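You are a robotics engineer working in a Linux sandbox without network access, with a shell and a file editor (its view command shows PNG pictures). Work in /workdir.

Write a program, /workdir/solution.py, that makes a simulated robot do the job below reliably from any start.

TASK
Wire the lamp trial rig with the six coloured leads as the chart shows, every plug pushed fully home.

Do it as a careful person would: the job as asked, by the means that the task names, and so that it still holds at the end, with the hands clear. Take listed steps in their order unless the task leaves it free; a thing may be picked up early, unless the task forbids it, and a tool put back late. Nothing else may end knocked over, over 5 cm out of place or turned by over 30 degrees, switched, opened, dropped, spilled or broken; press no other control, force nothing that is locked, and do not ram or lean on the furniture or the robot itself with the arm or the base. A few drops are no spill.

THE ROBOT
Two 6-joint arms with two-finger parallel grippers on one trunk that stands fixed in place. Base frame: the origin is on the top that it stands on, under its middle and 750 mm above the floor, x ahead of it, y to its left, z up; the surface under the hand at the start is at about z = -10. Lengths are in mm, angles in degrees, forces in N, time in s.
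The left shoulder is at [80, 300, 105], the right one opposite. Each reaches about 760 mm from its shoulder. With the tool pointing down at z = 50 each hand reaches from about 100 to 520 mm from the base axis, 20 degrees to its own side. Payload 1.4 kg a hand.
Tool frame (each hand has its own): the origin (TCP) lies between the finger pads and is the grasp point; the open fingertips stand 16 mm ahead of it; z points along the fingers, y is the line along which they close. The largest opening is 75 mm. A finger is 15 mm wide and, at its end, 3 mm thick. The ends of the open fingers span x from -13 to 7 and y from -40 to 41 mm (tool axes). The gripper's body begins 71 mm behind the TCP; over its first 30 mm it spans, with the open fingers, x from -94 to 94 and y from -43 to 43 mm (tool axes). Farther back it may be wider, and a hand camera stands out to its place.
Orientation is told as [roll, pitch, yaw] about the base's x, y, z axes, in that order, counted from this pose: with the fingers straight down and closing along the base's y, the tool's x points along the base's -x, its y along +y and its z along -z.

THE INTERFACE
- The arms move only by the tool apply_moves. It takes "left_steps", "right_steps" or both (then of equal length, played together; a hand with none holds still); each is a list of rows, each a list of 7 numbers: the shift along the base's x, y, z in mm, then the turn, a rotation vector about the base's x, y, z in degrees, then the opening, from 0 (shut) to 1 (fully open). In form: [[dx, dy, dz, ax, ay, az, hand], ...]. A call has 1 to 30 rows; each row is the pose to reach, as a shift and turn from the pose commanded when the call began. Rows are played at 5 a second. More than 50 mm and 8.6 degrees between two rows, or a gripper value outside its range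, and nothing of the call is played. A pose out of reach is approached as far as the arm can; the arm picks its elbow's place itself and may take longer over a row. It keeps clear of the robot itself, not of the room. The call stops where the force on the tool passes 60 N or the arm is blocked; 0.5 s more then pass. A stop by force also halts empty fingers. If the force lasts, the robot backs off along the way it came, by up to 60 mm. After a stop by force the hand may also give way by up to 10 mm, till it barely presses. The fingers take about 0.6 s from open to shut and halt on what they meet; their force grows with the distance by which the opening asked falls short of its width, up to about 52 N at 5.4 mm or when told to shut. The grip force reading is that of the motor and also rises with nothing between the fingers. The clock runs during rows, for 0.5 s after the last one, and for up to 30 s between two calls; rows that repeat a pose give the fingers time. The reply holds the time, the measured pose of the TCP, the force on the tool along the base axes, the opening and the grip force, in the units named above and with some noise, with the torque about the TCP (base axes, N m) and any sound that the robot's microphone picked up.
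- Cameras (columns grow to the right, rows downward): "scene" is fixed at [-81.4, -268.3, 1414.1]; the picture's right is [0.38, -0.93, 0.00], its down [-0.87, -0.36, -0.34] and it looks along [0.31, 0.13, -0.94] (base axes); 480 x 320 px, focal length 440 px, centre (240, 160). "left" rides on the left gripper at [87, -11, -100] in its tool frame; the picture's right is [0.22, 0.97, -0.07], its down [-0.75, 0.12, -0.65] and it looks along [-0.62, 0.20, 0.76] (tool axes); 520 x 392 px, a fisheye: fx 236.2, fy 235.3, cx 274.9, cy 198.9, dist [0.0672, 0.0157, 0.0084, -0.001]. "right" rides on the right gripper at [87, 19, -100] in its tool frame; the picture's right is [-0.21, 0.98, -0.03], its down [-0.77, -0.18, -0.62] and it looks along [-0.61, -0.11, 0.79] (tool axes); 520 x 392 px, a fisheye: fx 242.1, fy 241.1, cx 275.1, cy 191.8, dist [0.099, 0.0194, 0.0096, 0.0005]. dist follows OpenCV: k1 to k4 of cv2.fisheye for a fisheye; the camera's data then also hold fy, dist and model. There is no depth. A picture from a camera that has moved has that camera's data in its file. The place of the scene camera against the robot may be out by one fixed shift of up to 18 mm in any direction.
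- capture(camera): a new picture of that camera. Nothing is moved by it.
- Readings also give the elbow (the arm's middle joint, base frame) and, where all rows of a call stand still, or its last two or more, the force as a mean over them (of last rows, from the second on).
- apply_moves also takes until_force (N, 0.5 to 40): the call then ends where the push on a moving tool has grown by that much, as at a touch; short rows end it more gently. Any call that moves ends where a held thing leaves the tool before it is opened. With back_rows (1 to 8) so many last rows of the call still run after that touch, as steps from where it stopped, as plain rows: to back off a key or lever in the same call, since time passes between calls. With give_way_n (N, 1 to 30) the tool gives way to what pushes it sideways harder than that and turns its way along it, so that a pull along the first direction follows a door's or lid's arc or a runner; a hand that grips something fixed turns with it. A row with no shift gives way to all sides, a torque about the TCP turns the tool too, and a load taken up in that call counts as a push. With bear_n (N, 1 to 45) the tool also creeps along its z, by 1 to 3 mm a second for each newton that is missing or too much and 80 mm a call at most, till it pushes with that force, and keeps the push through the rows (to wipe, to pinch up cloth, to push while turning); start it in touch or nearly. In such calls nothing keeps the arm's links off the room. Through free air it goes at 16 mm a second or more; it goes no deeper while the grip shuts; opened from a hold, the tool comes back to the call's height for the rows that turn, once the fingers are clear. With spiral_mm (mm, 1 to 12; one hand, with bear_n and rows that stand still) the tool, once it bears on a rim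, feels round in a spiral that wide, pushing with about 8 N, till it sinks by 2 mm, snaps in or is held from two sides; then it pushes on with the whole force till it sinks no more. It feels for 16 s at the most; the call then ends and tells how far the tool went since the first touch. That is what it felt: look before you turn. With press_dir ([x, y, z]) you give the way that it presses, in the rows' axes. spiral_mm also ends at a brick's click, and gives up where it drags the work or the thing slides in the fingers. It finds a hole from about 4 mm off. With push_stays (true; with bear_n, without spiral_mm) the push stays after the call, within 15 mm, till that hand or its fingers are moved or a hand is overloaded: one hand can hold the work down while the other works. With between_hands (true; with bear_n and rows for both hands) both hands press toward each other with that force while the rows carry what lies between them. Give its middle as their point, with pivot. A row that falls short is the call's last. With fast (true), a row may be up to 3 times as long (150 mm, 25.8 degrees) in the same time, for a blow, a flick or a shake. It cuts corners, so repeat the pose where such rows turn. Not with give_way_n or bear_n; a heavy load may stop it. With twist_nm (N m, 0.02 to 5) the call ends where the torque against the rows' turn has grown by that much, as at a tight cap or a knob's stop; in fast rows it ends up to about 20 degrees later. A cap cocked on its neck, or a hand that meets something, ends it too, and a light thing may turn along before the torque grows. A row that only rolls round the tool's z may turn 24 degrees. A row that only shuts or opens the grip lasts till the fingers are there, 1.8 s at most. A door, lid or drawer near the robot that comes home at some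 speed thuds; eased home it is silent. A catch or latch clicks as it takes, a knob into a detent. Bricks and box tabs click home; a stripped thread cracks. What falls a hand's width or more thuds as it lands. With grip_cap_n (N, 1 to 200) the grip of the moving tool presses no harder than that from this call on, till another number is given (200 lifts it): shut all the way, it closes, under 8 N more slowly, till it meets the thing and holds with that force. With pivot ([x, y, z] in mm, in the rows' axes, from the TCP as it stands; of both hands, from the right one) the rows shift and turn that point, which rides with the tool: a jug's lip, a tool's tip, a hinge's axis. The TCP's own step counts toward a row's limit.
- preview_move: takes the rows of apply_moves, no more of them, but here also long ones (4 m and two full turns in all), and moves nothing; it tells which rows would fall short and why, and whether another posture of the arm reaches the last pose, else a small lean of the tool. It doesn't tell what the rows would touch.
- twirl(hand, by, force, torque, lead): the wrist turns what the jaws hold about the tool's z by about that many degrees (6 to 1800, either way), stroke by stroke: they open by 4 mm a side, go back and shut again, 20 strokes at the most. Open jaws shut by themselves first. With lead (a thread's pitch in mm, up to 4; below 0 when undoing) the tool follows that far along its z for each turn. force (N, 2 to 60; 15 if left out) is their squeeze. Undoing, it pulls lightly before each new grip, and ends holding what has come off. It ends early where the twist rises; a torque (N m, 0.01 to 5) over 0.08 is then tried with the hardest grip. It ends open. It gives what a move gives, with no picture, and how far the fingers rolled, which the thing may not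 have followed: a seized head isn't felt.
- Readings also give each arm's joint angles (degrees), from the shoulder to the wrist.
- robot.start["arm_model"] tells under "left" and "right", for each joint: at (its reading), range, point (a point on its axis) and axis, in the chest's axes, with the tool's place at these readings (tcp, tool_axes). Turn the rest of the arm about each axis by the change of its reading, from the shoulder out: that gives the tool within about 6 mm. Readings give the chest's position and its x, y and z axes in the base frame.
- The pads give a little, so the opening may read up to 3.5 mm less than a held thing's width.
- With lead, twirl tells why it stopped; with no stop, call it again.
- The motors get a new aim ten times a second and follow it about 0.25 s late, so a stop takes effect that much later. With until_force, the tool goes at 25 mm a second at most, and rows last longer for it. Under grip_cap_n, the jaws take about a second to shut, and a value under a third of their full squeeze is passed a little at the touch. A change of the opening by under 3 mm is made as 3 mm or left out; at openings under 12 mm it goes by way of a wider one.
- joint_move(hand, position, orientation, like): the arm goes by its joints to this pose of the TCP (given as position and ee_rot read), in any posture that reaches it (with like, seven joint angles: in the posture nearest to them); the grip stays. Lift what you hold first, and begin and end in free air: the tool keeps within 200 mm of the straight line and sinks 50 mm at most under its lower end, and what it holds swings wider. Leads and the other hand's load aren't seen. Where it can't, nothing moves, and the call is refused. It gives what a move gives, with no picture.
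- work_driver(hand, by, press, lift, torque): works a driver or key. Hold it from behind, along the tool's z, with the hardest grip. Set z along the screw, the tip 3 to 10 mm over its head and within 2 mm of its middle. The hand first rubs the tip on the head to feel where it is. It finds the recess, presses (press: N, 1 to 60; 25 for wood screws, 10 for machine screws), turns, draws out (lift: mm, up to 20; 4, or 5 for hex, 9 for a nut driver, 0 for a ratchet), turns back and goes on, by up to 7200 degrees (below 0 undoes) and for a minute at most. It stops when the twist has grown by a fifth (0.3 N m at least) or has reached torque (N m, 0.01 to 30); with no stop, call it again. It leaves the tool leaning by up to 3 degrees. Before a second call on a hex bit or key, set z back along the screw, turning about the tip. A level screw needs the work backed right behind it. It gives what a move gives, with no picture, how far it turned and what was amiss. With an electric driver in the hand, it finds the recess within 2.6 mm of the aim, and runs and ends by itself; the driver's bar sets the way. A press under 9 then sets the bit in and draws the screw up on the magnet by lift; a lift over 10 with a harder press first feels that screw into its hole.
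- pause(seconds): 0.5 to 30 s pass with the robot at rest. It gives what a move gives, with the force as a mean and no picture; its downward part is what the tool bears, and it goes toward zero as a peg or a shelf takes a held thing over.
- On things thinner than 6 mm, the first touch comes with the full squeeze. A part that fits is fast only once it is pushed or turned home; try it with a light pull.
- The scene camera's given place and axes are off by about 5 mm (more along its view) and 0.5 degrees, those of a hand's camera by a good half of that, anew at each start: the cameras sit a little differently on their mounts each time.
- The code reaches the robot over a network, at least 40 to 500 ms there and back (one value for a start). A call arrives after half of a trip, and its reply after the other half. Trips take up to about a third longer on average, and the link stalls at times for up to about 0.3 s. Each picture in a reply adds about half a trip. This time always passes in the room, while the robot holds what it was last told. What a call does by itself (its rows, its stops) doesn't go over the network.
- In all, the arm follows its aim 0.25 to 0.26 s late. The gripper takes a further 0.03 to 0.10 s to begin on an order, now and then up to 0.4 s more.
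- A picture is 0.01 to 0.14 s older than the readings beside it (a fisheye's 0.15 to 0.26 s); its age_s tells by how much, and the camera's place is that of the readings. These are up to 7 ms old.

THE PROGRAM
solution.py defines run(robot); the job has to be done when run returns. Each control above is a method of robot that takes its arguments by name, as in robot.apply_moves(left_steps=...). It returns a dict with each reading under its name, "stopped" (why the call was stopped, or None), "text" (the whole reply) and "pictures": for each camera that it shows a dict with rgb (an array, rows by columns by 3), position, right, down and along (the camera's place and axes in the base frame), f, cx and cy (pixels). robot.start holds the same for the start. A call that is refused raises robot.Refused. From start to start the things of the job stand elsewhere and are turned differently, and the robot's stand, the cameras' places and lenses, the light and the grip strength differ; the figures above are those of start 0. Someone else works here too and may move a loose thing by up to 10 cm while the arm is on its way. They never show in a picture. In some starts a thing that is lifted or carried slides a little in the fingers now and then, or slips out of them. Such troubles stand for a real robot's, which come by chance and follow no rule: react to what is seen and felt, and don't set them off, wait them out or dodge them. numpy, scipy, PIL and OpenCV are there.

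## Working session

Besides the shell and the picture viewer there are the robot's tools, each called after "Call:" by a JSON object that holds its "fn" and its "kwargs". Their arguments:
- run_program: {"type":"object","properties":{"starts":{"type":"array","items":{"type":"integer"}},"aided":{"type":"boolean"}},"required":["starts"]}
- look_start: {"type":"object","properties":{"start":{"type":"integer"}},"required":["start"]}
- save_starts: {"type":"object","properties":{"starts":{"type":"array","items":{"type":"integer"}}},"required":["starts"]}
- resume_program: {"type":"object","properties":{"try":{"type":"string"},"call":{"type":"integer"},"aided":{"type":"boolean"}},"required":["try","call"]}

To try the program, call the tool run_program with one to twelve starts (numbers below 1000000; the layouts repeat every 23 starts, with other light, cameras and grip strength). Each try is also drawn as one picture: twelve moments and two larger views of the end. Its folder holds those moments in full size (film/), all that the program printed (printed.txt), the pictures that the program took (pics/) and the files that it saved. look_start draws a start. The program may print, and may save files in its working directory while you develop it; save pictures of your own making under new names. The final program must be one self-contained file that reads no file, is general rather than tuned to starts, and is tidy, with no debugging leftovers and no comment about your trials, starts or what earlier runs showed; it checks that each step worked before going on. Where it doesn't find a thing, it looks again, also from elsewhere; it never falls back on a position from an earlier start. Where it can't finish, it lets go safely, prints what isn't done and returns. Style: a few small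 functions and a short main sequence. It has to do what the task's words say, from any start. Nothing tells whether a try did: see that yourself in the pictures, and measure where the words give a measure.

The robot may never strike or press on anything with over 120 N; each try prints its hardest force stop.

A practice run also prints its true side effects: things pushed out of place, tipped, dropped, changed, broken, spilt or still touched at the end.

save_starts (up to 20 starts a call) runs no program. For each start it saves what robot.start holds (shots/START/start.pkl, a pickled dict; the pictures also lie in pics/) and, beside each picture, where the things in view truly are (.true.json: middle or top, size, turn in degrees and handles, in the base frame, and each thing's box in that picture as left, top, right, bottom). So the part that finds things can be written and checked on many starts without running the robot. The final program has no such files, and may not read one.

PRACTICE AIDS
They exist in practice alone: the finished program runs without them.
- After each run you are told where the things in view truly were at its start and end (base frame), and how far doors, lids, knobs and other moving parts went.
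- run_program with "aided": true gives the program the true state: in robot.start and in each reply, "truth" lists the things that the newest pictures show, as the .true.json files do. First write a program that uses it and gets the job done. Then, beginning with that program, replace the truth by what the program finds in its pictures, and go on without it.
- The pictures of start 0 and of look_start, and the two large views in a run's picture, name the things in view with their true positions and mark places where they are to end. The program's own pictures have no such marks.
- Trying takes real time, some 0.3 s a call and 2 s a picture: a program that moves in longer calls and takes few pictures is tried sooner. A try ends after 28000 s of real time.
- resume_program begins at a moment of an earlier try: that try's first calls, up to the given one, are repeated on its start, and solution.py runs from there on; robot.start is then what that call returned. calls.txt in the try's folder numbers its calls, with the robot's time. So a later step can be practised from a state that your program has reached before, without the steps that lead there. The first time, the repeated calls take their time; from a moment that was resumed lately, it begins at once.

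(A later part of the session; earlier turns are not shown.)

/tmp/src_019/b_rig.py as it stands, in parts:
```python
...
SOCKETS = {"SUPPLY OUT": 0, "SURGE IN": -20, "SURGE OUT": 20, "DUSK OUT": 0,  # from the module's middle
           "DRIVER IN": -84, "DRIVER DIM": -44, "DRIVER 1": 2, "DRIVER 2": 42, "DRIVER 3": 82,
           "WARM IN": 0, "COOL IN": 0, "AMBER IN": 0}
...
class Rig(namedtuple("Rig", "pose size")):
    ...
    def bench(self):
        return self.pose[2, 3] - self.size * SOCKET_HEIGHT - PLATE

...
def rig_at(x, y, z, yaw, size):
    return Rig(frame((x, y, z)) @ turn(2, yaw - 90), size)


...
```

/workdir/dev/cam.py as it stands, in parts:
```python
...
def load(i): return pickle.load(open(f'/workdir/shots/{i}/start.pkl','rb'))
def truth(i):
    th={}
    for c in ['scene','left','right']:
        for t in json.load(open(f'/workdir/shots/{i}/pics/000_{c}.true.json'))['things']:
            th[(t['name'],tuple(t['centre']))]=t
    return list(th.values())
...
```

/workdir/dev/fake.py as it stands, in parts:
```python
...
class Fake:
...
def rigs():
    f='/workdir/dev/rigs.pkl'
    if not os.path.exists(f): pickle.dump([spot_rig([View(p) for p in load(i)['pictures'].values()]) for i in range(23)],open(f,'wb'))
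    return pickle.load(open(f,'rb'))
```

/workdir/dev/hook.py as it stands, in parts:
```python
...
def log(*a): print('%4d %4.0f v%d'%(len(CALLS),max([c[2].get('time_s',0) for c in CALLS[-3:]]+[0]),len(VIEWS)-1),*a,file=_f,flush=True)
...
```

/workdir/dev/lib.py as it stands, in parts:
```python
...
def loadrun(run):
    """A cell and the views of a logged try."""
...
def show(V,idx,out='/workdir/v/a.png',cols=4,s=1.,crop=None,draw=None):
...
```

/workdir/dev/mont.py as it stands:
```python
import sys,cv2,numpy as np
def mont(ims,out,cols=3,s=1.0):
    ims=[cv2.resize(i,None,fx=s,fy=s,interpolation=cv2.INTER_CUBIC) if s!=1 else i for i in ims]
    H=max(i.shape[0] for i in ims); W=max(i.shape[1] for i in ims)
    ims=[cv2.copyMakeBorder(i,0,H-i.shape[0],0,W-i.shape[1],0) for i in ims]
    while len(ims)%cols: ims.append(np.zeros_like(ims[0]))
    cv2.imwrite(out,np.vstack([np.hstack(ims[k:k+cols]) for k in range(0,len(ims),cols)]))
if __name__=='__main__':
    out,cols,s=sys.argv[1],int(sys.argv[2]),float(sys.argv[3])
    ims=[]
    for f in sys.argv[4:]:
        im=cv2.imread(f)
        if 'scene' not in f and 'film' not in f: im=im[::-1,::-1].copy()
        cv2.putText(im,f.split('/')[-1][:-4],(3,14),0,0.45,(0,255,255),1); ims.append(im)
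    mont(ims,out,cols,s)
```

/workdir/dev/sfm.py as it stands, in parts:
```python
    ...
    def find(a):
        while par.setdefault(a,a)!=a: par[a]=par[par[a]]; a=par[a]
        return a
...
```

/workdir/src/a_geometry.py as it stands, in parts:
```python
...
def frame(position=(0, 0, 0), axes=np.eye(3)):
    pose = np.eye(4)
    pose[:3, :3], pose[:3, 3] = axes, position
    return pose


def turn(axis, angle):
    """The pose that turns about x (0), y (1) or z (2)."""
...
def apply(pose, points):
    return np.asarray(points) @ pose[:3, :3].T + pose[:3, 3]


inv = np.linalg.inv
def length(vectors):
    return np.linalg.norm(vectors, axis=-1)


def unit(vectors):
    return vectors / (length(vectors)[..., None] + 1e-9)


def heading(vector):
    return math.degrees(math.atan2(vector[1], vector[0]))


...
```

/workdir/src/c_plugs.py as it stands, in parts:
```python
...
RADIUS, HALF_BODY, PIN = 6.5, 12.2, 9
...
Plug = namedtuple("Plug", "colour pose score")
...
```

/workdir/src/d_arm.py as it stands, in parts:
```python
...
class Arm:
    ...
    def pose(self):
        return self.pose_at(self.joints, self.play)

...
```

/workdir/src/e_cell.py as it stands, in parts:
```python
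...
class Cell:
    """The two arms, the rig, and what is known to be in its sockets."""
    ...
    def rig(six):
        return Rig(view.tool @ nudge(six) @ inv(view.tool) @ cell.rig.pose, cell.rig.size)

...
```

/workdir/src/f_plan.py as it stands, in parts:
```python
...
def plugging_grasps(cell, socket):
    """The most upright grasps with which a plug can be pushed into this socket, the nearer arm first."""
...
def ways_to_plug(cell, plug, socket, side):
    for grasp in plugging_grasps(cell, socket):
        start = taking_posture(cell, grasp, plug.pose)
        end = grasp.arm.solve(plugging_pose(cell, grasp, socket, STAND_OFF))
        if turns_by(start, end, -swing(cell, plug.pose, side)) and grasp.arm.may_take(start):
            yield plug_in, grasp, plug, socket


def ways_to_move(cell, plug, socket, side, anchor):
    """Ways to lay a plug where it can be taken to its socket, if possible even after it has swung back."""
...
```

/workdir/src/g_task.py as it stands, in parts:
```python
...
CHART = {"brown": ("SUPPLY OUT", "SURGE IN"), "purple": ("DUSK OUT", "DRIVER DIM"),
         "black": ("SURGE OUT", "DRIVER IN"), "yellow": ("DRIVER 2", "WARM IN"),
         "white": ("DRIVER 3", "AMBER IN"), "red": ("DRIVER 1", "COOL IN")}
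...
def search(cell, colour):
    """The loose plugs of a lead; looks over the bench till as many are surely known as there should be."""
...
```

```bash
cd /workdir && cat > /tmp/a.py <<'E'
import pickle,re,collections
for r in ('023_start6','023_start1','023_start15','023_start22'):
    D=pickle.load(open(f'/workdir/runs/{r}/log.pkl','rb')); n=collections.Counter(); ex={}
    for i,(k,a,b) in enumerate(D['calls']):
        if k=='preview_move':
            t=re.sub(r'-?\d+(\.\d+)?','N',b['text']); t=re.sub(r'(N \(row[^)]*\)[^;]*;? ?)+',lambda m:m[0][:90],t); n[t[:300]]+=1; ex[t[:300]]=(i,b['text'])
    print(r,sum(n.values()))
    for t,m in n.most_common(6): print('  ',m,ex[t][0],ex[t][1][:700])
E
python3 /tmp/a.py
```

```text
023_start6 229
   169 674 every row is in reach
   28 565 right hand would fall short: row 8, 9 (row 8: joint 6 at its end (1 is at the shoulder); short by 12.0 mm and 164.0 degrees; another posture of the arm reaches the last pose)
   28 483 right hand would fall short: row 9 (row 9: joint 6 at its end (1 is at the shoulder); short by 14.0 mm and 177.0 degrees; another posture of the arm reaches the last pose)
   3 127 left hand would fall short: row 9 (row 9: the arm would meet the other arm; short by 26.0 mm and 2.0 degrees; no clear posture reaches the last pose from here; it does with the tool turned by [-10.0, -9.0, -7.0] degrees about the base axes)
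   1 229 left hand would fall short: row 8, 9 (row 8: the arm would meet the other arm; short by 38.0 mm and 4.0 degrees; no clear posture reaches the last pose from here; it does with the tool turned by [-5.0, -12.0, 7.0] degrees about the base axes)
023_start1 470
   295 1163 every row is in reach
   44 503 right hand would fall short: row 6, 7, 8, 9 (row 6: the arm would meet the robot's body; short by 3.0 mm and 5.0 degrees; another posture of the arm reaches the last pose)
   41 1145 left hand would fall short: row 9 (row 9: the arm would meet the other arm; short by 36.0 mm and 4.0 degrees; no clear posture reaches the last pose from here; it does with the tool turned by [-11.0, -5.0, 9.0] degrees about the base axes)
   18 502 right hand would fall short: row 7, 8, 9 (row 7: the arm would meet the robot's body; short by 12.0 mm and 18.0 degrees; another posture of the arm reaches the last pose)
   14 433 right hand would fall short: row 5, 6, 7, 8, 9 (row 5: the arm would meet the robot's body; short by 3.0 mm and 4.0 degrees; another posture of the arm reaches the last pose)
   9 254 left hand would fall short: row 8, 9 (row 8: the arm would meet the other arm; short by 54.0 mm and 11.0 degrees; no clear posture reaches the last pose from here; it does with the tool turned by [-16.0, -17.0, 18.0] degrees about the base axes)
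023_start15 400
   273 976 every row is in reach
   60 476 left hand would fall short: row 8, 9 (row 8: joint 6 at its end (1 is at the shoulder); short by 39.0 mm and 129.0 degrees; another posture of the arm reaches the last pose)
   45 466 left hand would fall short: row 9 (row 9: joint 6 at its end (1 is at the shoulder); short by 34.0 mm and 130.0 degrees; another posture of the arm reaches the last pose)
   7 591 right hand would fall short: row 8, 9 (row 8: the arm would meet the other arm; short by 24.0 mm and 3.0 degrees; no clear posture reaches the last pose from here; it does with the tool turned by [-4.0, -11.0, -9.0] degrees about the base axes)
   5 252 right hand would fall short: row 7, 8, 9 (row 7: the arm would meet the other arm; short by 67.0 mm and 14.0 degrees; no clear posture reaches the last pose from here; it does with the tool turned by [-10.0, -11.0, -1.0] degrees about the base axes)
   4 309 left hand would fall short: row 2, 3, 4, 5, 6, 7, 8, 9 (row 2: the arm would meet the robot's body; short by 29.0 mm and 12.0 degrees; another posture of the arm reaches the last pose)
023_start22 1180
   992 2765 every row is in reach
   61 2528 left hand would fall short: row 7 (row 7: joint 4 at its end (1 is at the shoulder); short by 26.0 mm and 297.0 degrees; another posture of the arm reaches the last pose)
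   37 2120 left hand would fall short: row 8, 9 (row 8: joint 6 at its end (1 is at the shoulder); short by 9.0 mm and 154.0 degrees; another posture of the arm reaches the last pose)
   26 2622 right hand would fall short: row 9 (row 9: the arm would meet the other arm; short by 122.0 mm and 10.0 degrees; no clear posture reaches the last pose from here)
   13 2341 right hand would fall short: row 8, 9 (row 8: the arm would meet the other arm; short by 15.0 mm and 1.0 degrees; no clear posture reaches the last pose from here; it does with the tool turned by [9.0, -29.0, -1.0] degrees about the base axes)
   10 731 left hand would fall short: row 9 (row 9: the arm would meet the other arm; short by 83.0 mm and 291.0 degrees; no clear posture reaches the last pose from here; it does with the tool turned by [-27.0, 5.0, 11.0] degrees about the base axes)
```

```bash
cd /workdir && cat > /tmp/a.py <<'E'
import pickle,re,collections,glob
n=collections.Counter()
for f in glob.glob('/workdir/runs/0[12]*/log.pkl'):
    try: D=pickle.load(open(f,'rb'))
    except Exception as e: continue
    for i,(k,a,b) in enumerate(D.get('calls',[])):
        t=b.get('text','')
        if k=='preview_move':
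            m=re.search(r'\(row \d+: ([^;]*);',t)
            if m: n[m[1]]+=1
        elif 'out of reach' in t: n['MOVE '+re.sub(r'-?\d+(\.\d+)?','N',t[t.find('out of reach'):].split('\n')[0][:200])]+=1
for t,m in n.most_common(): print(m,t)
E
python3 /tmp/a.py; cat dev/t_reach.py dev/t_plan2.py dev/fake.py dev/e12.py; cat runs/022_start7/dev.txt | head -40
```

```text
271 joint 6 at its end (1 is at the shoulder)
158 the arm would meet the other arm
113 the arm would meet the robot's body
7 joint 4 at its end (1 is at the shoulder)
5 MOVE out of reach, approached as far as the arm can: row N (row N: the arm would meet the robot's body; short by N mm and N degrees)
1 MOVE out of reach, approached as far as the arm can: row N (row N: the arm would meet the other arm; short by N mm and N degrees)
1 joint 4, 6 at its end (1 is at the shoulder)
1 MOVE out of reach, approached as far as the arm can: row N (row N: joint N at its end (N is at the shoulder); short by N mm and N degrees)
exec(open('/workdir/dev/lib.py').read())
c,V,C=loadrun('016_start3'); c.rig=rig_at(900,0,c.rig.pose[2,3],0,1)
for a in c.arms: a.errors*=0
xs=np.arange(-150,720,25); ys=np.arange(-850,1,25); ims=[]
for grips in (MOVING_GRIPS,[grip_pose(t,flip=f,lean=l) for t in (0,25,-25,48,-48) for f in (0,180) for l in (0,25,-25)]):
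    M=np.array([[np.mean([any(taking_posture(c,Grasp(a,g),frame((x,y,c.rig.bench()+6.5))@turn(2,h)) is not None for a in c.arms[::-1] if length(FEET[a.name][:2]-(x,y))<720 for g in grips) for h in (0,45,90,135)]) for y in ys] for x in xs])
    im=cv2.cvtColor(cv2.resize((M*255).astype(np.uint8),None,fx=12,fy=12,interpolation=0),cv2.COLOR_GRAY2BGR)
    for x in range(0,700,100):
        for y in range(-800,1,100): cv2.circle(im,(int((y+850)/25*12+6),int((x+150)/25*12+6)),2,(0,0,255),-1)
    ims.append(im[::-1,::-1].copy())
mont(ims,'v/b.png',2)
import lib
from fake import *
R=rigs()
W={'brown':("SUPPLY OUT","SURGE IN"),'black':("SURGE OUT","DRIVER IN"),'purple':("DUSK OUT","DRIVER DIM"),'red':("DRIVER 1","COOL IN"),'yellow':("DRIVER 2","WARM IN"),'white':("DRIVER 3","AMBER IN")}
for i in range(23):
    T=[t for t in truth(i) if 'plug' in t['name']]; R[i][2]=np.median([t['centre'][2] for t in T])+35.5
    lib.spot_rig=lambda v:R[i]; f=Fake(i); c=Cell(f); t0=time.time(); c.park(c.arms[1]); c.park(c.arms[0]); c.margin=15
    print('%2d'%i,' '.join(''.join(a.name[0] for a,g in ways_to_plug(c,s)).replace('lll','L').replace('rrr','R') or '--' for s in SOCKETS),end=' | ')
    for col,ss in W.items():
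        P=[Plug(col,frame(t['centre'][:2]+[c.bench+RADIUS])@turn(2,t['yaw']+90),1) for t in T if t['name'].startswith(col)]
        if len(P)<2: continue
        P.sort(key=lambda p:apply(inv(c.rig),p.pose[:3,3])[0]); o=col[:2]+':'
        for k,(p,s,side) in enumerate(zip(P,ss,(1,-1))):
            if p.pose[:3,0]@unit((p.pose-P[1-k].pose)[:3,3])<0: p=p._replace(pose=p.pose@turn(2,180))
            g=plan_plugging(c,p,s,side)
            if g: o+=g.arm.name[0].upper()
            else:
                m=plan_moving(c,p,s,side,None)
                o+='(%s%d,%d)'%(m[0].arm.name[0],heading((inv(p.pose)@m[1])[:3,0]),length((m[1]-p.pose)[:3,3])) if m else '(X%s)'%p.pose[:2,3]
        print(o,end=' ')
    print('%.0fs'%(time.time()-t0))
"""Kinematic stand-in for the robot, for offline checks of the planner."""
from lib import *
class Fake:
    Refused=type('Refused',(Exception,),{})
    def __init__(s,i):
        s.start=load(i); s.rows=0; s.calls=0; s.w={h:75 for h in FEET}
        s.T={h:nudge([*s.start[h+'_position'],*s.start[h+'_ee_rot']])@turn(1,180) for h in FEET}
        s.M={h:inv(s.T[h])@View(s.start['pictures'][h]).pose for h in FEET}
    def reply(s):
        r={'stopped':None,'text':''}; s.calls+=1
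        for h,T in s.T.items(): r.update({h+'_position':T[:3,3].copy(),h+'_ee_rot':Rotation.from_matrix((T@turn(1,180))[:3,:3]).as_euler('xyz',degrees=True),h+'_width':s.w[h]})
        return r
    def apply_moves(s,**k):
        for h in FEET:
            if h+'_steps' in k:
                R=np.array(k[h+'_steps']); d=np.diff(np.vstack([np.zeros(7),R]),axis=0); s.rows+=len(R)
                if length(d[:,:3]).max()>50 or length(d[:,3:6]).max()>8.6: print('TOO FAR',length(d[:,:3]).max(),length(d[:,3:6]).max())
                s.T[h]=frame(s.T[h][:3,3]+R[-1,:3],Rotation.from_rotvec(R[-1,3:6],degrees=True).as_matrix()@s.T[h][:3,:3]); s.w[h]=max(R[-1,6]*75,12.3)
        return s.reply()
    def joint_move(s,hand,position,orientation): s.T[hand]=nudge([*position,*orientation])@turn(1,180); return s.reply()
    def capture(s,camera):
        P=s.T[camera]@s.M[camera]; return {'pictures':{camera:dict(s.start['pictures'][camera],position=P[:3,3],right=P[:3,0],down=P[:3,1],along=P[:3,2])}}
def rigs():
    f='/workdir/dev/rigs.pkl'
    if not os.path.exists(f): pickle.dump([spot_rig([View(p) for p in load(i)['pictures'].values()]) for i in range(23)],open(f,'wb'))
    return pickle.load(open(f,'rb'))
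import pickle
np.set_printoptions(precision=1,suppress=True)
def run(robot):
    D=pickle.load(open('/workdir/runs/019_start7/log.pkl','rb')); S=D['snaps'][130]; c=Cell.__new__(Cell); c.__dict__.update(S['cell']); c.rig=Rig(*c.rig); c.arms=[]
    for d in S['arms']: a=Arm.__new__(Arm); a.__dict__.update(d); a.robot=robot; a.reply=robot.start; c.arms.append(a); a.note(a.read_pose()); a.aim=a.joints
    l,a=c.arms; a.opening=0; a.tip=D['views'][49]['tip']; a.heard=''
    v=a.look(); a.aim=a.joints; m=see_socket(c,v,'DUSK OUT'); t=see_held([v],a.tip)
    E=lambda T:(T[:3,3],Rotation.from_matrix(T[:3,:3]).as_rotvec(degrees=True))
    print(*E(inv(a.tip)@t),*E(inv(m)@a.pose()@a.tip))
    for ry,rz in ((0,0),(0,3),(0,-3),(3,0),(-3,0),(0,6),(0,-6),(6,0),(-6,0)):
        rest=a.reach(m@frame(tip_from(m,a))@turn(1,ry)@turn(2,rz)@inv(a.tip))
        try: a.push(33*m[:3,0],rest-a.joints)
        except Trouble as e: print(e)
        print(ry,rz,*E(inv(m)@a.pose()@a.tip),a.heard,a.reply['time_s'])
        if a.heard: breakcat: runs/022_start7/dev.txt: No such file or directory
```

```bash
cd /workdir && cat > dev/t_plan2.py <<'E'
import lib
from fake import *
import io,contextlib
R=rigs()
Fake.preview_move=lambda s,**k:{'text':''}
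def setup(i):
    T=[t for t in truth(i) if 'plug' in t['name']]; r=list(R[i]); r[2]=np.median([t['centre'][2] for t in T])+35.5
    lib.spot_rig=lambda v:rig_at(*r[:4],1); f=Fake(i); c=Cell(f); c.margin=15
    for a in c.arms: a.joints=a.aim=a.parked
    L={}
    for col in CHART:
        P=[Plug(col,frame(t['centre'][:2]+[c.rig.bench()+RADIUS])@turn(2,t['yaw']+90),1) for t in T if t['name'].startswith(col)]
        if len(P)<2: L[col]=P; continue
        P.sort(key=lambda p:apply(inv(c.rig.pose),p.pose[:3,3])[0])
        L[col]=[p._replace(pose=p.pose@turn(2,180)) if p.pose[:3,0]@unit((p.pose-P[1-k].pose)[:3,3])<0 else p for k,p in enumerate(P)]
    c.plugs=sum(L.values(),[])
    return c,L
if __name__=='__main__':
  for i in map(int,sys.argv[1:]) if sys.argv[1:] else range(23):
    c,L=setup(i); t0=time.time(); o=''
    for s in SOCKETS:
        try: G=plugging_grasps(c,s); o+=''.join(g.arm.name[0] for g in G).replace('lll','L').replace('rrr','R')+('%d'%abs(G[0].lean) if G[0].lean else '')+' '
        except Trouble: o+='-- '
    print('%2d'%i,'%4.0f %4.0f %3.0f'%(*c.rig.pose[:2,3],heading(c.rig.pose[:,1])),o,end='| ')
    for col,P in L.items():
        if len(P)<2: print(col[:3]+'?',end=' '); continue
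        o=col[:2]+':'
        for p,s,side in zip(P,CHART[col],(1,-1)):
          try:
            g=next(ways_to_plug(c,p,s,side),None)
            if g: o+=g[1].arm.name[0].upper()
            else:
                m=next(ways_to_move(c,p,s,side,None),None)
                o+='(%s%d,%d)'%(m[1].arm.name[0],heading((inv(p.pose)@m[3])[:3,0]),length((m[3]-p.pose)[:3,3])) if m else '(X%d,%d)'%tuple(p.pose[:2,3])
          except Trouble: o+='-'
        print(o,end=' ')
    print('%.0fs'%(time.time()-t0),flush=True)
E
cd dev && python3 t_plan2.py; cd ..; python3 - <<'E'
import sys; sys.path.insert(0,'dev')
import cv2
from mont import mont
ims=[]
for i in range(23):
    im=cv2.imread(f'shots/{i}/pics/000_scene.png'); im=cv2.resize(im,None,fx=.8,fy=.8,interpolation=cv2.INTER_AREA); cv2.putText(im,str(i),(3,14),0,.5,(0,255,255),1); ims.append(im)
mont(ims,'v/a.png',5)
E
```

```text
 0  427  -71   7 l L L LR LR RL RL Rl R R R R | br:(l-69,25)(l-2,58) pu:(l-80,113)L bl:(l-85,112)L ye:RR whi? re:R(r1,55) 1s
 1  319 -277  -4 lr LR RL RL R R -- -- -- R R R | br:RL pu:R(l123,163) bl:R(l81,101) ye:-R whi? red? 1s
 2  416 -233  -3 l LR LR RL Rl R R R R R R R | br:LL pu:R(l94,99) bl:LL ye:R(r17,7) whi? re:R(r33,35) 0s
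 3  424  -75   1 l L L LR LR RL RL Rll R R R R | br:(l-135,303)(l12,58) pu:(X151,252)L bl:LL ye:(X397,-152)R whi? re:RR 3s
 4  412 -139   0 l Lr LR LR RL RL Rl R R R R R | br:(l-68,25)L pur? bla? ye:RR whi? re:RR 0s
 5  409 -165  -1 l Lrr LR LR RL Rll R R R R R R | bro? pur? bla? ye:(l-59,35)R wh:RR re:(r-55,68)R 0s
 6  450 -169  38 r20 llR LR R R R R R R R r -- | br:RL pu:RR bl:R(l51,79) ye:(r-67,51)(X659,-495) whi? re:(r-81,83)R 0s
 7  416  -71  -6 l L L Lrr LR RL RL RL Rl R R R | br:(l-31,40)(l43,8) pu:(l-44,28)L bla? ye:R(X343,-464) whi? re:RR 0s
 8  401 -191   0 l LR LR RL RL Rl R R R R R R | br:(l-98,89)L pur? bla? ye:RR whi? red? 2s
 9  386 -191  -2 l LR LR RL RL Rll R R R R R R | br:(l-57,46)(r-8,50) pu:RL bl:RL ye:(r-37,91)(X339,-587) whi? re:RR 0s
10  424 -195  -5 l Lrr LR RL Rll Rl R R R R R R | br:(l-50,85)L pur? bla? ye:(l-17,6)(r65,64) wh:RR red? 0s
11  416 -173   4 l LR LR RL RL Rl R R R R R R | br:(X360,171)L pu:RL bl:LL ye:RR whi? re:RR 0s
12  454  -23   4 l L L L LR LR RL RL Rl R R R | br:LL pu:(l18,61)L bl:(l-75,91)L ye:RR whi? re:RR 0s
13  390 -206  -3 l LR LR RL RL Rl R R R R R R | bro? pur? bl:(l-9,81)(X95,-185) ye:RR whi? re:RR 0s
14  416 -142   1 l Lr LR LR RL RL Rl R R R R R | br:(l-120,107)(l11,58) pu:RR bl:RL ye:(l-42,54)(r44,24) wh:RR red? 0s
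15  450  -90   5 l L L LR RL RL Rll R R R R R | br:(l-31,40)L pu:LL bl:(X128,264)L ye:R(r26,8) whi? re:RR 0s
16  420  -56   5 l L L LR LR RL RL Rll R R R R | br:(l-42,40)L pu:RL bl:(l-82,91)L ye:RR whi? re:RR 0s
17  435  -41  -3 l L L L LR LR RL RL Rll R R R | br:LL pu:LL bl:(l-38,42)L ye:R(r8,50) whi? re:RR 0s
18  424   34   8 l L L L LR LR LR RL RL R R R | br:LL pur? bl:LL ye:(l-14,54)R whi? red? 0s
19  427 -187   5 l LR LR RL Rll R R R R R R R | br:(l-50,44)L pu:R(l51,70) bl:R(l-32,24) ye:RR whi? re:(r-56,63)R 1s
20  424  -98  44 -- R lR lR R R R R R R rr rr20 | bro? pur? bla? ye:(r-66,70)(X627,-494) wh:(r-67,75)(X518,-617) re:(r-58,73)R 0s
21  413 -214  -4 l LR LR RL Rll R R R R R R R | br:(r-69,25)(r11,30) pu:RR bl:(l0,45)(l14,51) ye:RR whi? re:(r3,54)R 1s
22  405   98   1 l L L L L Lr LR LR LR RL R R | br:LL pu:LL bl:LL ye:RR whi? re:R(X122,-230) 0s
```

View /workdir/v/a.png

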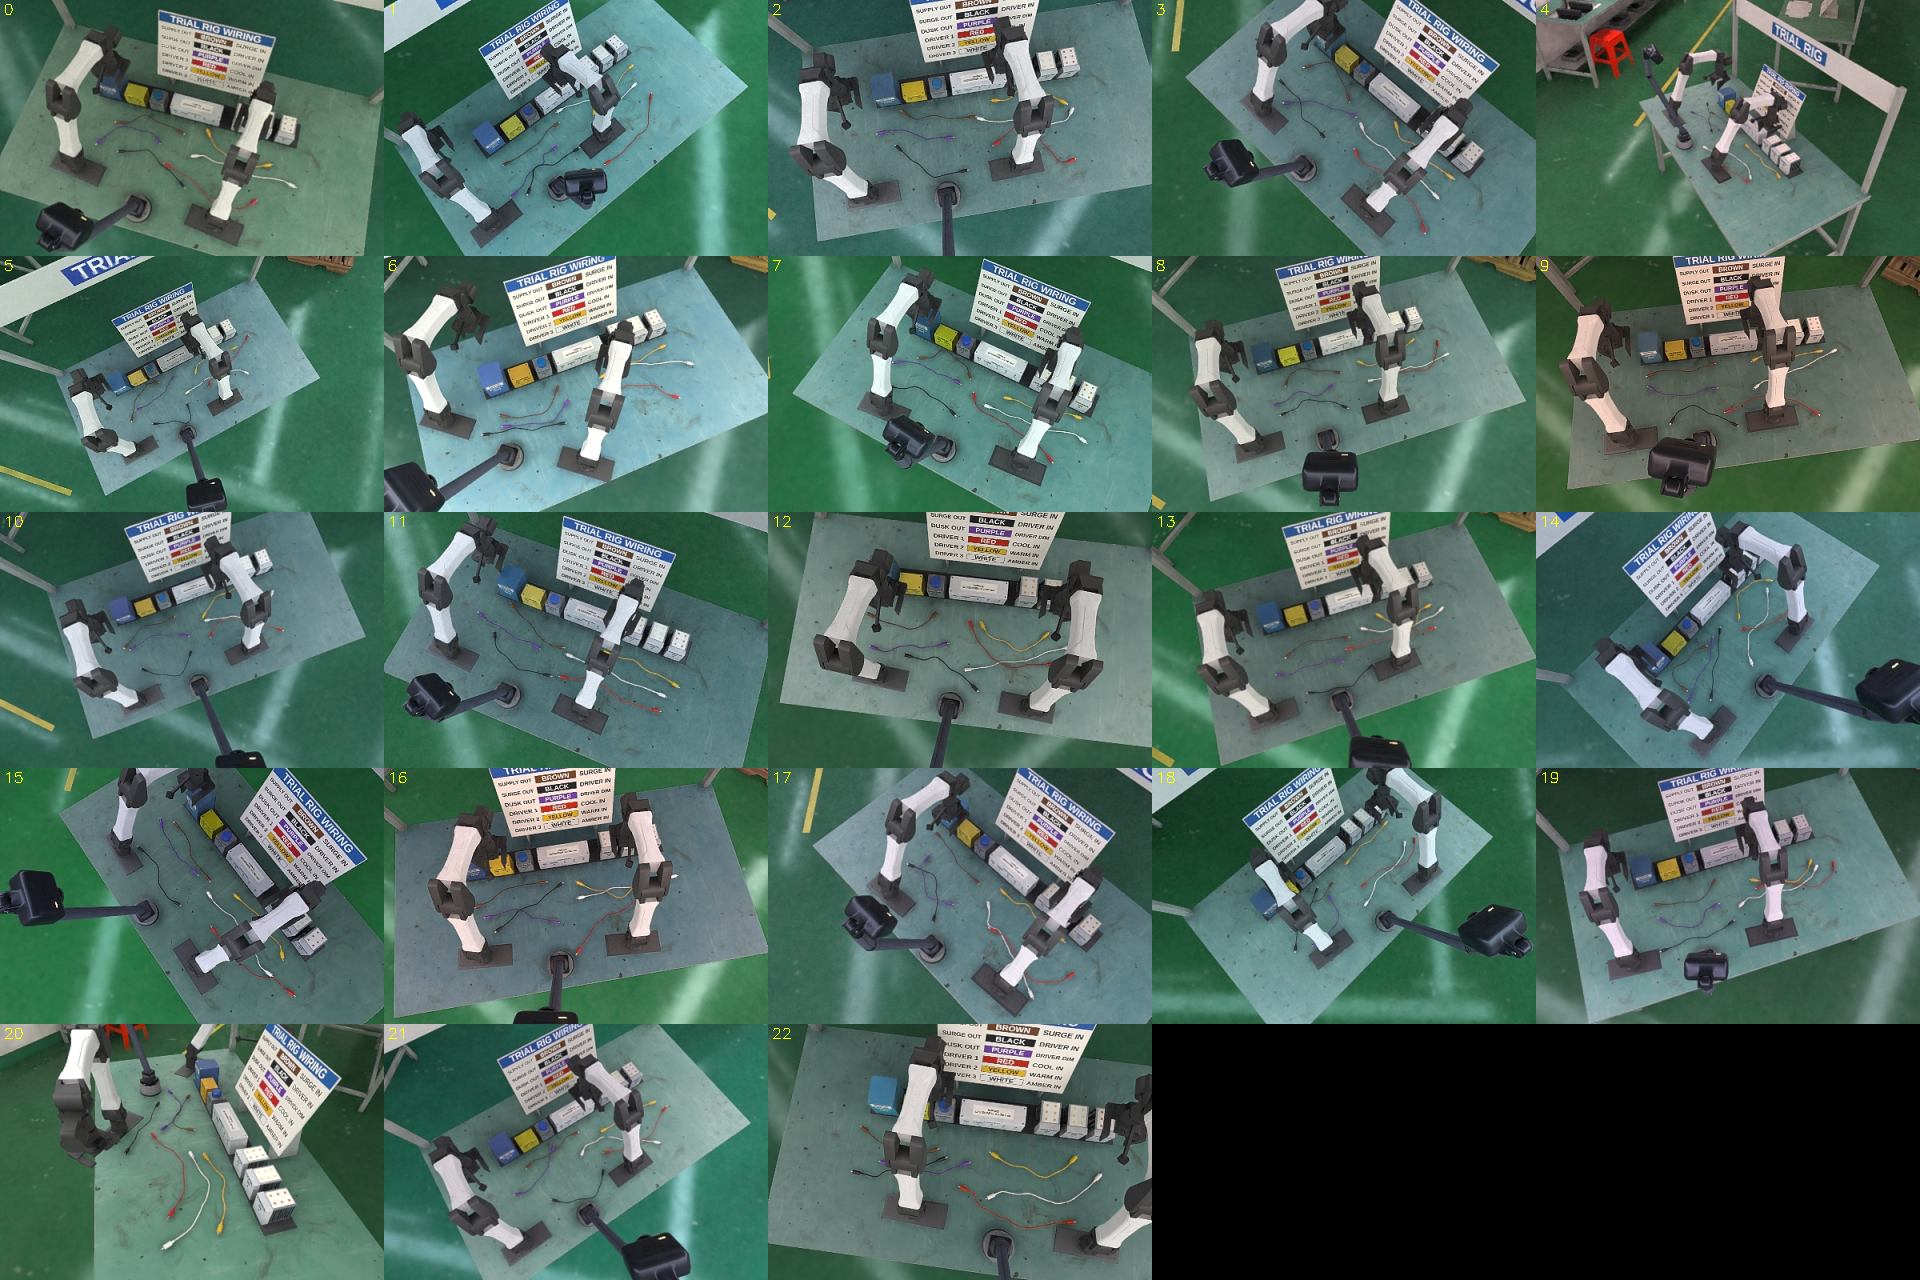

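```bash
cd /workdir && python3 dev/sm.py 023_start1 757 819 f | sed -E 's/(p\[[^]]*\]) p\[[^]]*\]/\1/g'; python3 dev/sm.py 023_start15 | sed -E 's/~{3,}/~~~/g' | cut -c1-260; python3 dev/sm.py 023_start6 | sed -E 's/~{3,}/~~~/g' | cut -c1-260
```

```text
757 v113 whi..~~~ (273,-295|80) 0.94 r(t29,l20) DRIVER 3 h116:.99 w12.1 0[-22.2 0.1 30.3] t[-10. -1.4 -2.1] held(-1.0,-2.0,-0) 0[-9.7 0.3 -1.9] t[ 0.7 -0. 0. ] p[ 0.7 -0. 0. ] p[ 2.4 -0.2 1. ] p[ 5.8 -1.5 -0.2] p[ 6.2 -1.7 -0. ] p[ 7.6 -0.9 0.5] p[11.2 -0.9 1.4] p[ 6.7 -0.8 0. ] p[9.3 0.1 0.9] p[ 9.2 -0.7 1. ]| t[-7.9 -1.7 2. ] held(-1.0,-2.3,-0) 0[-8.4 -3.4 1. ] t[ 0.8 -2.4 1. ] t[1.6 0.9 3.6] t[1.3 0.8 1.8] p[1.3 0.8 1.8] p[ 1.9 -0.1 1. ] p[ 5.3 -2.2 -0.2] p[ 5.8 -2.2 -0.3] p[ 7.3 -1.7 0.8] p[ 9.1 -1.5 0.6] p[ 6.9 -1.7 0.6] p[ 9.6 -1.1 1.5] p[ 9.2 -2. 1.7]| t[-8.2 0.5 -0.8] held(-1.0,-2.0,-0) 0[-8.4 0.7 -0.2] t[ 0.9 -0.7 -1.4] p[ 0.9 -0.7 -1.4] p[ 1.6 -0.8 -1.1]| t[-8.9 1.3 1.4] held(-0.8,-2.7,-1) 0[-8.6 0.9 1.7] t[ 1.1 -2.8 -0.7] t[ 1.6 -2.9 0.3] p[ 1.6 -2.9 0.3] p[ 4.7 -1.2 0.9] p[ 7.5 -1.2 0.7] p[ 7.9 -1.3 0.8] p[ 9.3 -1.3 2. ] IN
819 v122 red !DRIVER 1 is out of reach
819 v122 red

52 v23 bro (301,-15|-87) 0.98 l(t35) SURGE IN h24:.96 w12.7ttttpppp|ttpppp|ttpppp|ttpppp|ttpppp| !plug didn't go into SURGE IN lay
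99 v31 bro.. (297,-9|-87) 0.99 l(t40) SURGE IN h34:.94 w12.7tttttpppppppppp IN
133 v37 bro. (311,346|52) 0.99 l(t40) SUPPLY OUT h39:.93 w12.6tttpppppppp IN
158 v42 pur (268,328|71) 0.97 l(t35) DUSK OUT h43:.96 w12.8ttpppppppp IN
184 v46 pur.~~ (262,-46|-50) 0.96 l(t35) DRIVER DIM h48:.95 w12.6ttpppppppp IN
215 v51 bla~~~ (135,-33|-56) 0.88 l(t35) DRIVER IN h52:.91 w12.7ttpppppppp IN
243 v55 bla..~~~ move(167,172|135) 0.82 l(t20)F (284,165|35) h57:.91 w12.7 lay
268 v57 bla.x13~~~.x15~~~ move(269,184|-116) 0.70 l(t-0)F (306,122|52) !black plug is not where it was seen
481 v82 bla. (271,183|66) 0.82 l(t29) SURGE OUT h84:.84 w12.7tttttpppppppppppppppppp|tttttpppp|t !plug doesn't follow hand lay
529 v88 bla..~~.~~ drag(248,116|90) l(t-0)F (234,47|90) lay
575 v91 bla.~~ move(233,130|65) 0.80 l(t0) (290,87|32) h93:.92 w12.8 lay
606 v93 bla. (281,111|35) 0.89 l(t35) SURGE OUT h95:.88 w12.8tttttpppp|tttpppp|ttpppp|tttpppppppp IN
651 v101 yel move(360,-150|106) 0.99 l(t-35)F (310,-131|95) h102:.91 w12.8 lay
681 v102 yel.. (311,-132|95) 0.97 r(t35) DRIVER 2 h105:.94 w12.7ttpppppppp IN
710 v108 yel. (346,-379|-85) 0.90 r(t35) WARM IN h110:.94 w12.7ttttpppp|tttpppp|ttpppppppp IN
749 v115 whi (267,-76|88) 0.96 r(t35) DRIVER 3 h116:.92 w12.8ttpppppppp IN
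772 v119 whi. (293,-501|-41) 0.80 r(t35) AMBER IN h121:.81 w12.7ttpppppppp IN
798 v124 red (197,-211|93) 0.97 r(t35) DRIVER 1 !red plug is not where it was seen
808 v125 red... drag(256,-316|120) r(t-0)F (307,-368|120) lay
859 v128 red..~ move(259,-313|135) 0.95 r(t-0)F (260,-265|80) h131:.93 w12.7 lay
897 v131 red.. (248,-264|93) 0.95 r(t35) DRIVER 1 h134:.94 w12.7ttttpppp|tttpppppppp IN
936 v138 red.x4 (353,-427|-84) 0.81 r(t35) COOL IN h143:.94 w12.8tt !plug doesn't follow hand lay
969 v145 red. (351,-429|-76) 0.98 r(t40) COOL IN h147:.67 w13.0ttttpppp|ttpppp|ttpppppppp IN check_sockets end [] real 1984

104 v47 bro (159,91|99) 0.99 r(t40) SUPPLY OUT h48:.94 w12.6ttpppp IN
122 v51 bro.~~~ (327,-87|-28) 0.99 r(t35) SURGE IN h53:.95 w12.6tttpppp IN
149 v56 pur (121,62|112) 1.00 r(t35) DUSK OUT h57:.94 w12.6ttttpppp IN
171 v60 pur. (328,-205|-11) 0.99 r(t35) DRIVER DIM h62:.94 w12.6ttpppp|tttpppp IN
200 v66 bla (68,128|114) 0.93 r(t35) SURGE OUT h67:.90 w12.6ttpppp IN
223 v70 bla.~ move(204,-214|-68) 0.90 r(t0) (273,-146|-3) h72:.95 w12.6 lay
253 v72 bla. (272,-160|-21) 0.92 r(t35) DRIVER IN h74:.90 w12.6ttpppp IN
276 v77 yel move(460,-262|139) 0.98 r(t-0)F (402,-243|76) h78:.94 w12.6 lay
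299 v78 yel..~~~ (592,-436|-14) 0.96 r(t35) WARM IN h80:.94 w12.6ttpppp IN
328 v83 yel. (391,-242|99) 0.99 r(t35) DRIVER 2 h85:.95 w12.6ttpppp IN
351 v88 whi move(424,-303|175) 0.87 r(t-0)F (438,-254|69) h89:.91 w12.6 lay
372 v89 whi.x5~~~ !AMBER IN is out of reach
396 v93 whi.x6~~~ !AMBER IN is out of reach
423 v98 whi.x5~~~ !AMBER IN is out of reach
447 v102 whi.x6~~~ !AMBER IN is out of reach
474 v107 red~~~ !COOL IN is out of reach
485 v107 red.. (456,-585|-91) 0.98 r(t40,l-20) COOL IN h110:.94 w12.6tttttpppp|ttpppppp IN
524 v114 red. move(269,-302|155) 0.99 r(t20)F (367,-211|71) h116:.99 w12.6 lay
547 v116 red.~~~ move(353,-212|104) 0.98 r(t-0)F (397,-211|83) h118:.95 w12.6 lay
581 v118 red. (394,-210|86) 0.98 r(t35) DRIVER 1 h120:.94 w12.6ttttpppp IN check_sockets
616 v126 whi (435,-250|94) 0.99 r(t35) DRIVER 3 h127:.72 w12.6tt held(0.2,2.0,5)ttpppp|t held(0.2,1.6,4)ttpppp IN
645 v131 whi.x5 drag(560,-528|120) r(t-35)F (469,-441|120) lay
670 v135 whi.. (496,-507|-45) 0.92 r(t40,l-40) AMBER IN h137:.91 w12.6ttttttpppp|ttttpppppp IN check_sockets end [] real 1410
```

```bash
cd /workdir && for r in "52 132" "481 528" "606 650" "710 748" "897 1010"; do python3 dev/sm.py 023_start15 $r f | sed -E 's/(p\[[^]]*\]) p\[[^]]*\]/\1/g; s/~{3,}/~/g'; done; cat dev/t_in.py dev/t_held.py
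```

```text
52 v23 bro (301,-15|-87) 0.98 l(t35) SURGE IN h24:.96 w12.7 0[-19.1 0.3 25. ] t[-10.1 0.2 -1.2] held(0.0,-1.3,-0) 0[-10.4 0.2 -1. ] t[ 0.2 -0.1 -1. ] t[-0.3 1.3 -0.8] t[0.3 0. 0.1] p[0.3 0. 0.1] p[ 1.2 -0.2 0.7]| t[-10. -1. 1.] held(0.0,-0.9,1) 0[-10.1 -0.6 1.1] t[ 0.2 -0.1 1.4] p[ 0.2 -0.1 1.4] p[ 0.7 -0.1 1.7]| t[-9.3 0.1 0.7] held(0.0,-0.9,1) 0[-9.1 0.4 0.8] t[ 0.1 0.3 -2.6] p[ 0.1 0.3 -2.6] p[ 0. 0. -2.2]| t[-8.8 0.1 0.7] held(0.0,0.0,2) 0[-9.1 0.4 0.6] t[ 0.3 -1.7 -0.4] p[ 0.3 -1.7 -0.4] p[ 0.5 -1.7 -0.5]| t[-8.6 -0.6 1.3] held(0.0,0.1,2) 0[-8.7 -0.2 1.5] t[ 0. 2.5 -0.2] p[ 0. 2.5 -0.2] p[0. 2.3 0.1]| !plug didn't go into SURGE IN lay
99 v31 bro.. (297,-9|-87) 0.99 l(t40) SURGE IN h34:.94 w12.7 0[-19.8 -0.6 24.9] t[-11.4 -0.4 -1.7] held(-0.2,-0.7,-0) 0[-11.3 -0.1 -1.3] t[-1.5 1.1 -1.4] t[-0.9 0.5 -1.1] t[-0.8 -1.4 0.5] t[-0.5 0.6 -0.6] p[-0.5 0.6 -0.6] p[-0.4 0.3 -0.2] p[ 1.9 -0.3 0.9] p[ 3.2 -1.8 1.1] p[ 5.5 -0.7 1.6] IN
 !black plug is not where it was seen
481 v82 bla. (271,183|66) 0.82 l(t29) SURGE OUT h84:.84 w12.7 0[-20.2 0.7 26.2] t[-9.7 -0.2 -0.7] held(0.0,-1.0,0) 0[-9.5 0.3 -1. ] t[ 0.3 0.5 -1.7] t[0.4 1.6 0.2] t[ 0.3 0.9 -0.5] t[ 0.3 -0.7 0.7] p[ 0.3 -0.7 0.7] p[ 1.2 -0.8 1.1] p[ 3.7 -1.6 -0.1] p[ 5.1 -2.1 0.1] p[ 8.8 -0.5 1.3] p[9.8 0. 2. ] p[6.6 0.9 0.7] p[10. 1.2 2.6] p[9.4 1.1 2.8]| t[ 6.2 -1. -0. ] held(0.0,-1.0,0) 0[ 7.2 -0.2 -0. ] t[ 6.7 -1.6 0.5] t[ 6.6 -1.4 0.6] t[ 6.3 -1.3 -0.1] t[ 6.4 -1.1 0.3] p[ 6.4 -1.1 0.3] p[ 6. -0.4 0.2]| t[ 4.9 -1.2 0.6] !plug doesn't follow hand
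 lay
606 v93 bla. (281,111|35) 0.89 l(t35) SURGE OUT h95:.88 w12.8 0[-21.1 1.3 25.2] t[-11.7 0.2 -1.4] held(-0.2,-0.5,-0) 0[-11.9 -0.7 -1. ] t[ 0.6 0.2 -1.3] t[ 0.2 0.4 -0.9] t[0.1 1.1 0. ] t[ 0.2 -0.1 0.8] p[ 0.2 -0.1 0.8] p[ 1.2 -0.3 1.4]| t[-8.7 -0.7 0.9] held(-0.2,-0.5,-0) 0[-9. -0.1 0.9] t[-0. 0.5 1. ] t[-0.3 0.5 2.4] p[-0.3 0.5 2.4] p[ 0. -0.1 2.7]| t[-8.6 -0.4 0.6] held(-0.2,-0.5,-0) 0[-8.7 -0.4 0.8] t[ 0.2 -0.1 -2. ] p[ 0.2 -0.1 -2. ] p[ 0.4 -0.2 -1.7]| t[-9.3 -0.5 0.8] held(-0.2,-0.5,-0) 0[-9.4 -0.2 1. ] t[-0. -0.9 -1.4] t[-0.2 -2.1 0.8] p[-0.2 -2.1 0.8] p[ 0.3 -2.3 0.7] p[ 2.6 -1.9 0.1] p[ 4.1 -2.7 0.1] IN

710 v108 yel. (346,-379|-85) 0.90 r(t35) WARM IN h110:.94 w12.7 0[-23.1 -0.3 26.6] t[-12.4 -0.2 -3.1] held(-1.0,-1.0,-0) 0[-12.8 1.8 -2.7] t[ 0.7 1. -0.7] t[ 1.1 0.8 -0.9] t[ 1. -0.2 0.2] p[ 1. -0.2 0.2] p[ 1.6 -0.1 0.7]| t[-7.9 -0.9 0.9] held(-1.0,-1.2,-0) 0[-7.8 -0.9 2. ] t[ 0.6 -0.6 1.5] t[0.3 0.6 2.1] p[0.3 0.6 2.1] p[0.9 0.8 1.4]| t[-9.4 -0. 0.6] held(-1.0,-1.2,-0) 0[-9. -0.4 0.8] t[ 1.1 -0.2 -2. ] p[ 1.1 -0.2 -2. ] p[ 2. 0.3 -1.2] p[4.5 1.4 0.1] p[6.5 1.3 0.9] IN
 lay
897 v131 red.. (248,-264|93) 0.95 r(t35) DRIVER 1 h134:.94 w12.7 0[-21.6 -0.9 27.1] t[-11.7 -1.1 -2.4] held(-1.0,-0.8,0) 0[-12.3 0. -2.6] t[ 0.4 1.6 -0.2] t[ 0.2 0.3 -0.9] t[ 0.2 -0.6 0.2] p[ 0.2 -0.6 0.2] p[0.9 0.2 0.5]| t[-8.4 -1. 0.4] held(-1.0,-0.8,0) 0[-8.8 -0. 1.3] t[-0.3 1.2 2.5] t[-0.4 -0.3 2.4] p[-0.4 -0.3 2.4] p[0.3 0.2 1.7] p[ 2.9 1.1 -0.1] p[4.9 1.4 0.2] IN
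936 v138 red.x4 (353,-427|-84) 0.81 r(t35) COOL IN h143:.94 w12.8 0[-27.2 -19.9 21.1] t[-15.1 -16. -2.5] t[ -8.8 -13.6 -1. ] !plug doesn't follow hand lay
969 v145 red. (351,-429|-76) 0.98 r(t40) COOL IN h147:.67 w13.0 0[-23.9 1.6 26.7] t[-11.8 0.1 -2.7] held(-1.2,-1.2,0) 0[-12. -1. -2.4] t[ 1.1 0.4 -1.1] t[ 1.2 0.6 -1. ] t[ 1.9 -0.6 0.9] p[ 1.9 -0.6 0.9] p[ 2.1 -1.3 1.1]| t[-8.1 -0.4 0.3] held(-1.0,-1.2,0) 0[-8.4 -1.4 1.1] t[ 1.1 -0.8 1.9] p[ 1.1 -0.8 1.9] p[ 0.9 -0.8 1.9]| t[-10. 1.5 -0.8] held(-1.0,-1.2,0) 0[-10. 1.6 -0.5] t[ 1.2 -0.3 -1.3] p[ 1.2 -0.3 -1.3] p[ 2.5 -0.7 -0.1] p[ 4.7 -1.4 0.1] p[ 7. -1.7 0.6] IN
"""Landings before each push, by arm and socket."""
import re,sys,numpy as np
for run in sys.argv[1:]:
    o=''
    for l in open(f'/workdir/runs/{run}/dev.txt'):
        if ' plan plug_in' in l: o+='\n%s %s '%(run[9:],l.split()[2])+' '.join(l.split()[-3:]); P=[]
        if 'held(' in l: o+=' '+l.split()[-1]
        if ' F ' in l:
            v=np.array(re.search(r'\[(.*)\]',l)[1].split(),float)
            if 'F 1.5' in l: t=v; P=[]
            elif 'F p' in l: P.append(v)
        if 'push_in' in l: o+=' (%.1f %.1f %.1f)'%tuple(t)+'/'.join('%.1f'%p[0] for p in P)+(' IN %.1f %.1f'%tuple(P[-1][1:]) if 'True' in l else '')
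    print(o)
from lib import *
np.set_printoptions(precision=1)
ims=[]
for run in sys.argv[1:]:
  c,V,C=loadrun(run); o=''
  for e in c.D['events']:
    if e[0]=='push_in' and tuple(e[3][-1])==(0,-.5):
        i=[i for i,v in enumerate(V) if v.call>e[1]][0]; v=V[i]
        T=[see_held(V[i:j],v.tip) for j in (i+3,i+1)]; d=inv(v.tip)@T[0]; x=(inv(see_socket(c,V[i+1],e[3][2]))@V[i+1].tool@T[1])[0,3]
        P=v.tool@T[0]@inv(TIP); ring=level(range(0,360,30))[:,::-1]*(v.opening/2+.3)
        S=see_socket(c,v,e[3][2])
        show(V,[i],s=3,crop=(50,54),cols=1,draw=lambda v:[(apply(P,ring[[-2,-1,0,1,2]]+12.2*X),(0,255,0)),(apply(P,ring-12.2*X),(255,255,0)),(S[:3,3],(0,0,255))]); im=cv2.imread('/workdir/v/a.png')
        cv2.putText(im,'%.1f %.1f %.0f|%.1f x%.1f'%(*d[1:3,3],np.degrees(d[2,0]),(inv(T[0])@T[1])[2,3],x),(0,158),0,.38,(255,255,255)); o+="%.1f %.0f|%.1f, "%(d[2,3],np.degrees(d[2,0]),(inv(T[0])@T[1])[2,3])
  print(o)
```

```bash
cd /workdir && cat > /tmp/a.py <<'E'
exec(open('/workdir/dev/lib.py').read())
c,V,C=loadrun('023_start15')
def draw(v):
    if v.tip is None: return []
    return [((v.tool@v.tip)[:3,3][None],(0,0,255))]
show(V,[25,26,27,28,29,30,31,37,85,86,87,88,97,98,99,100,113,114,115,144,145,150,151,152],cols=6,s=2.6,crop=(120,120),draw=draw)
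E
python3 /tmp/a.py
```

```text
(no output)
```

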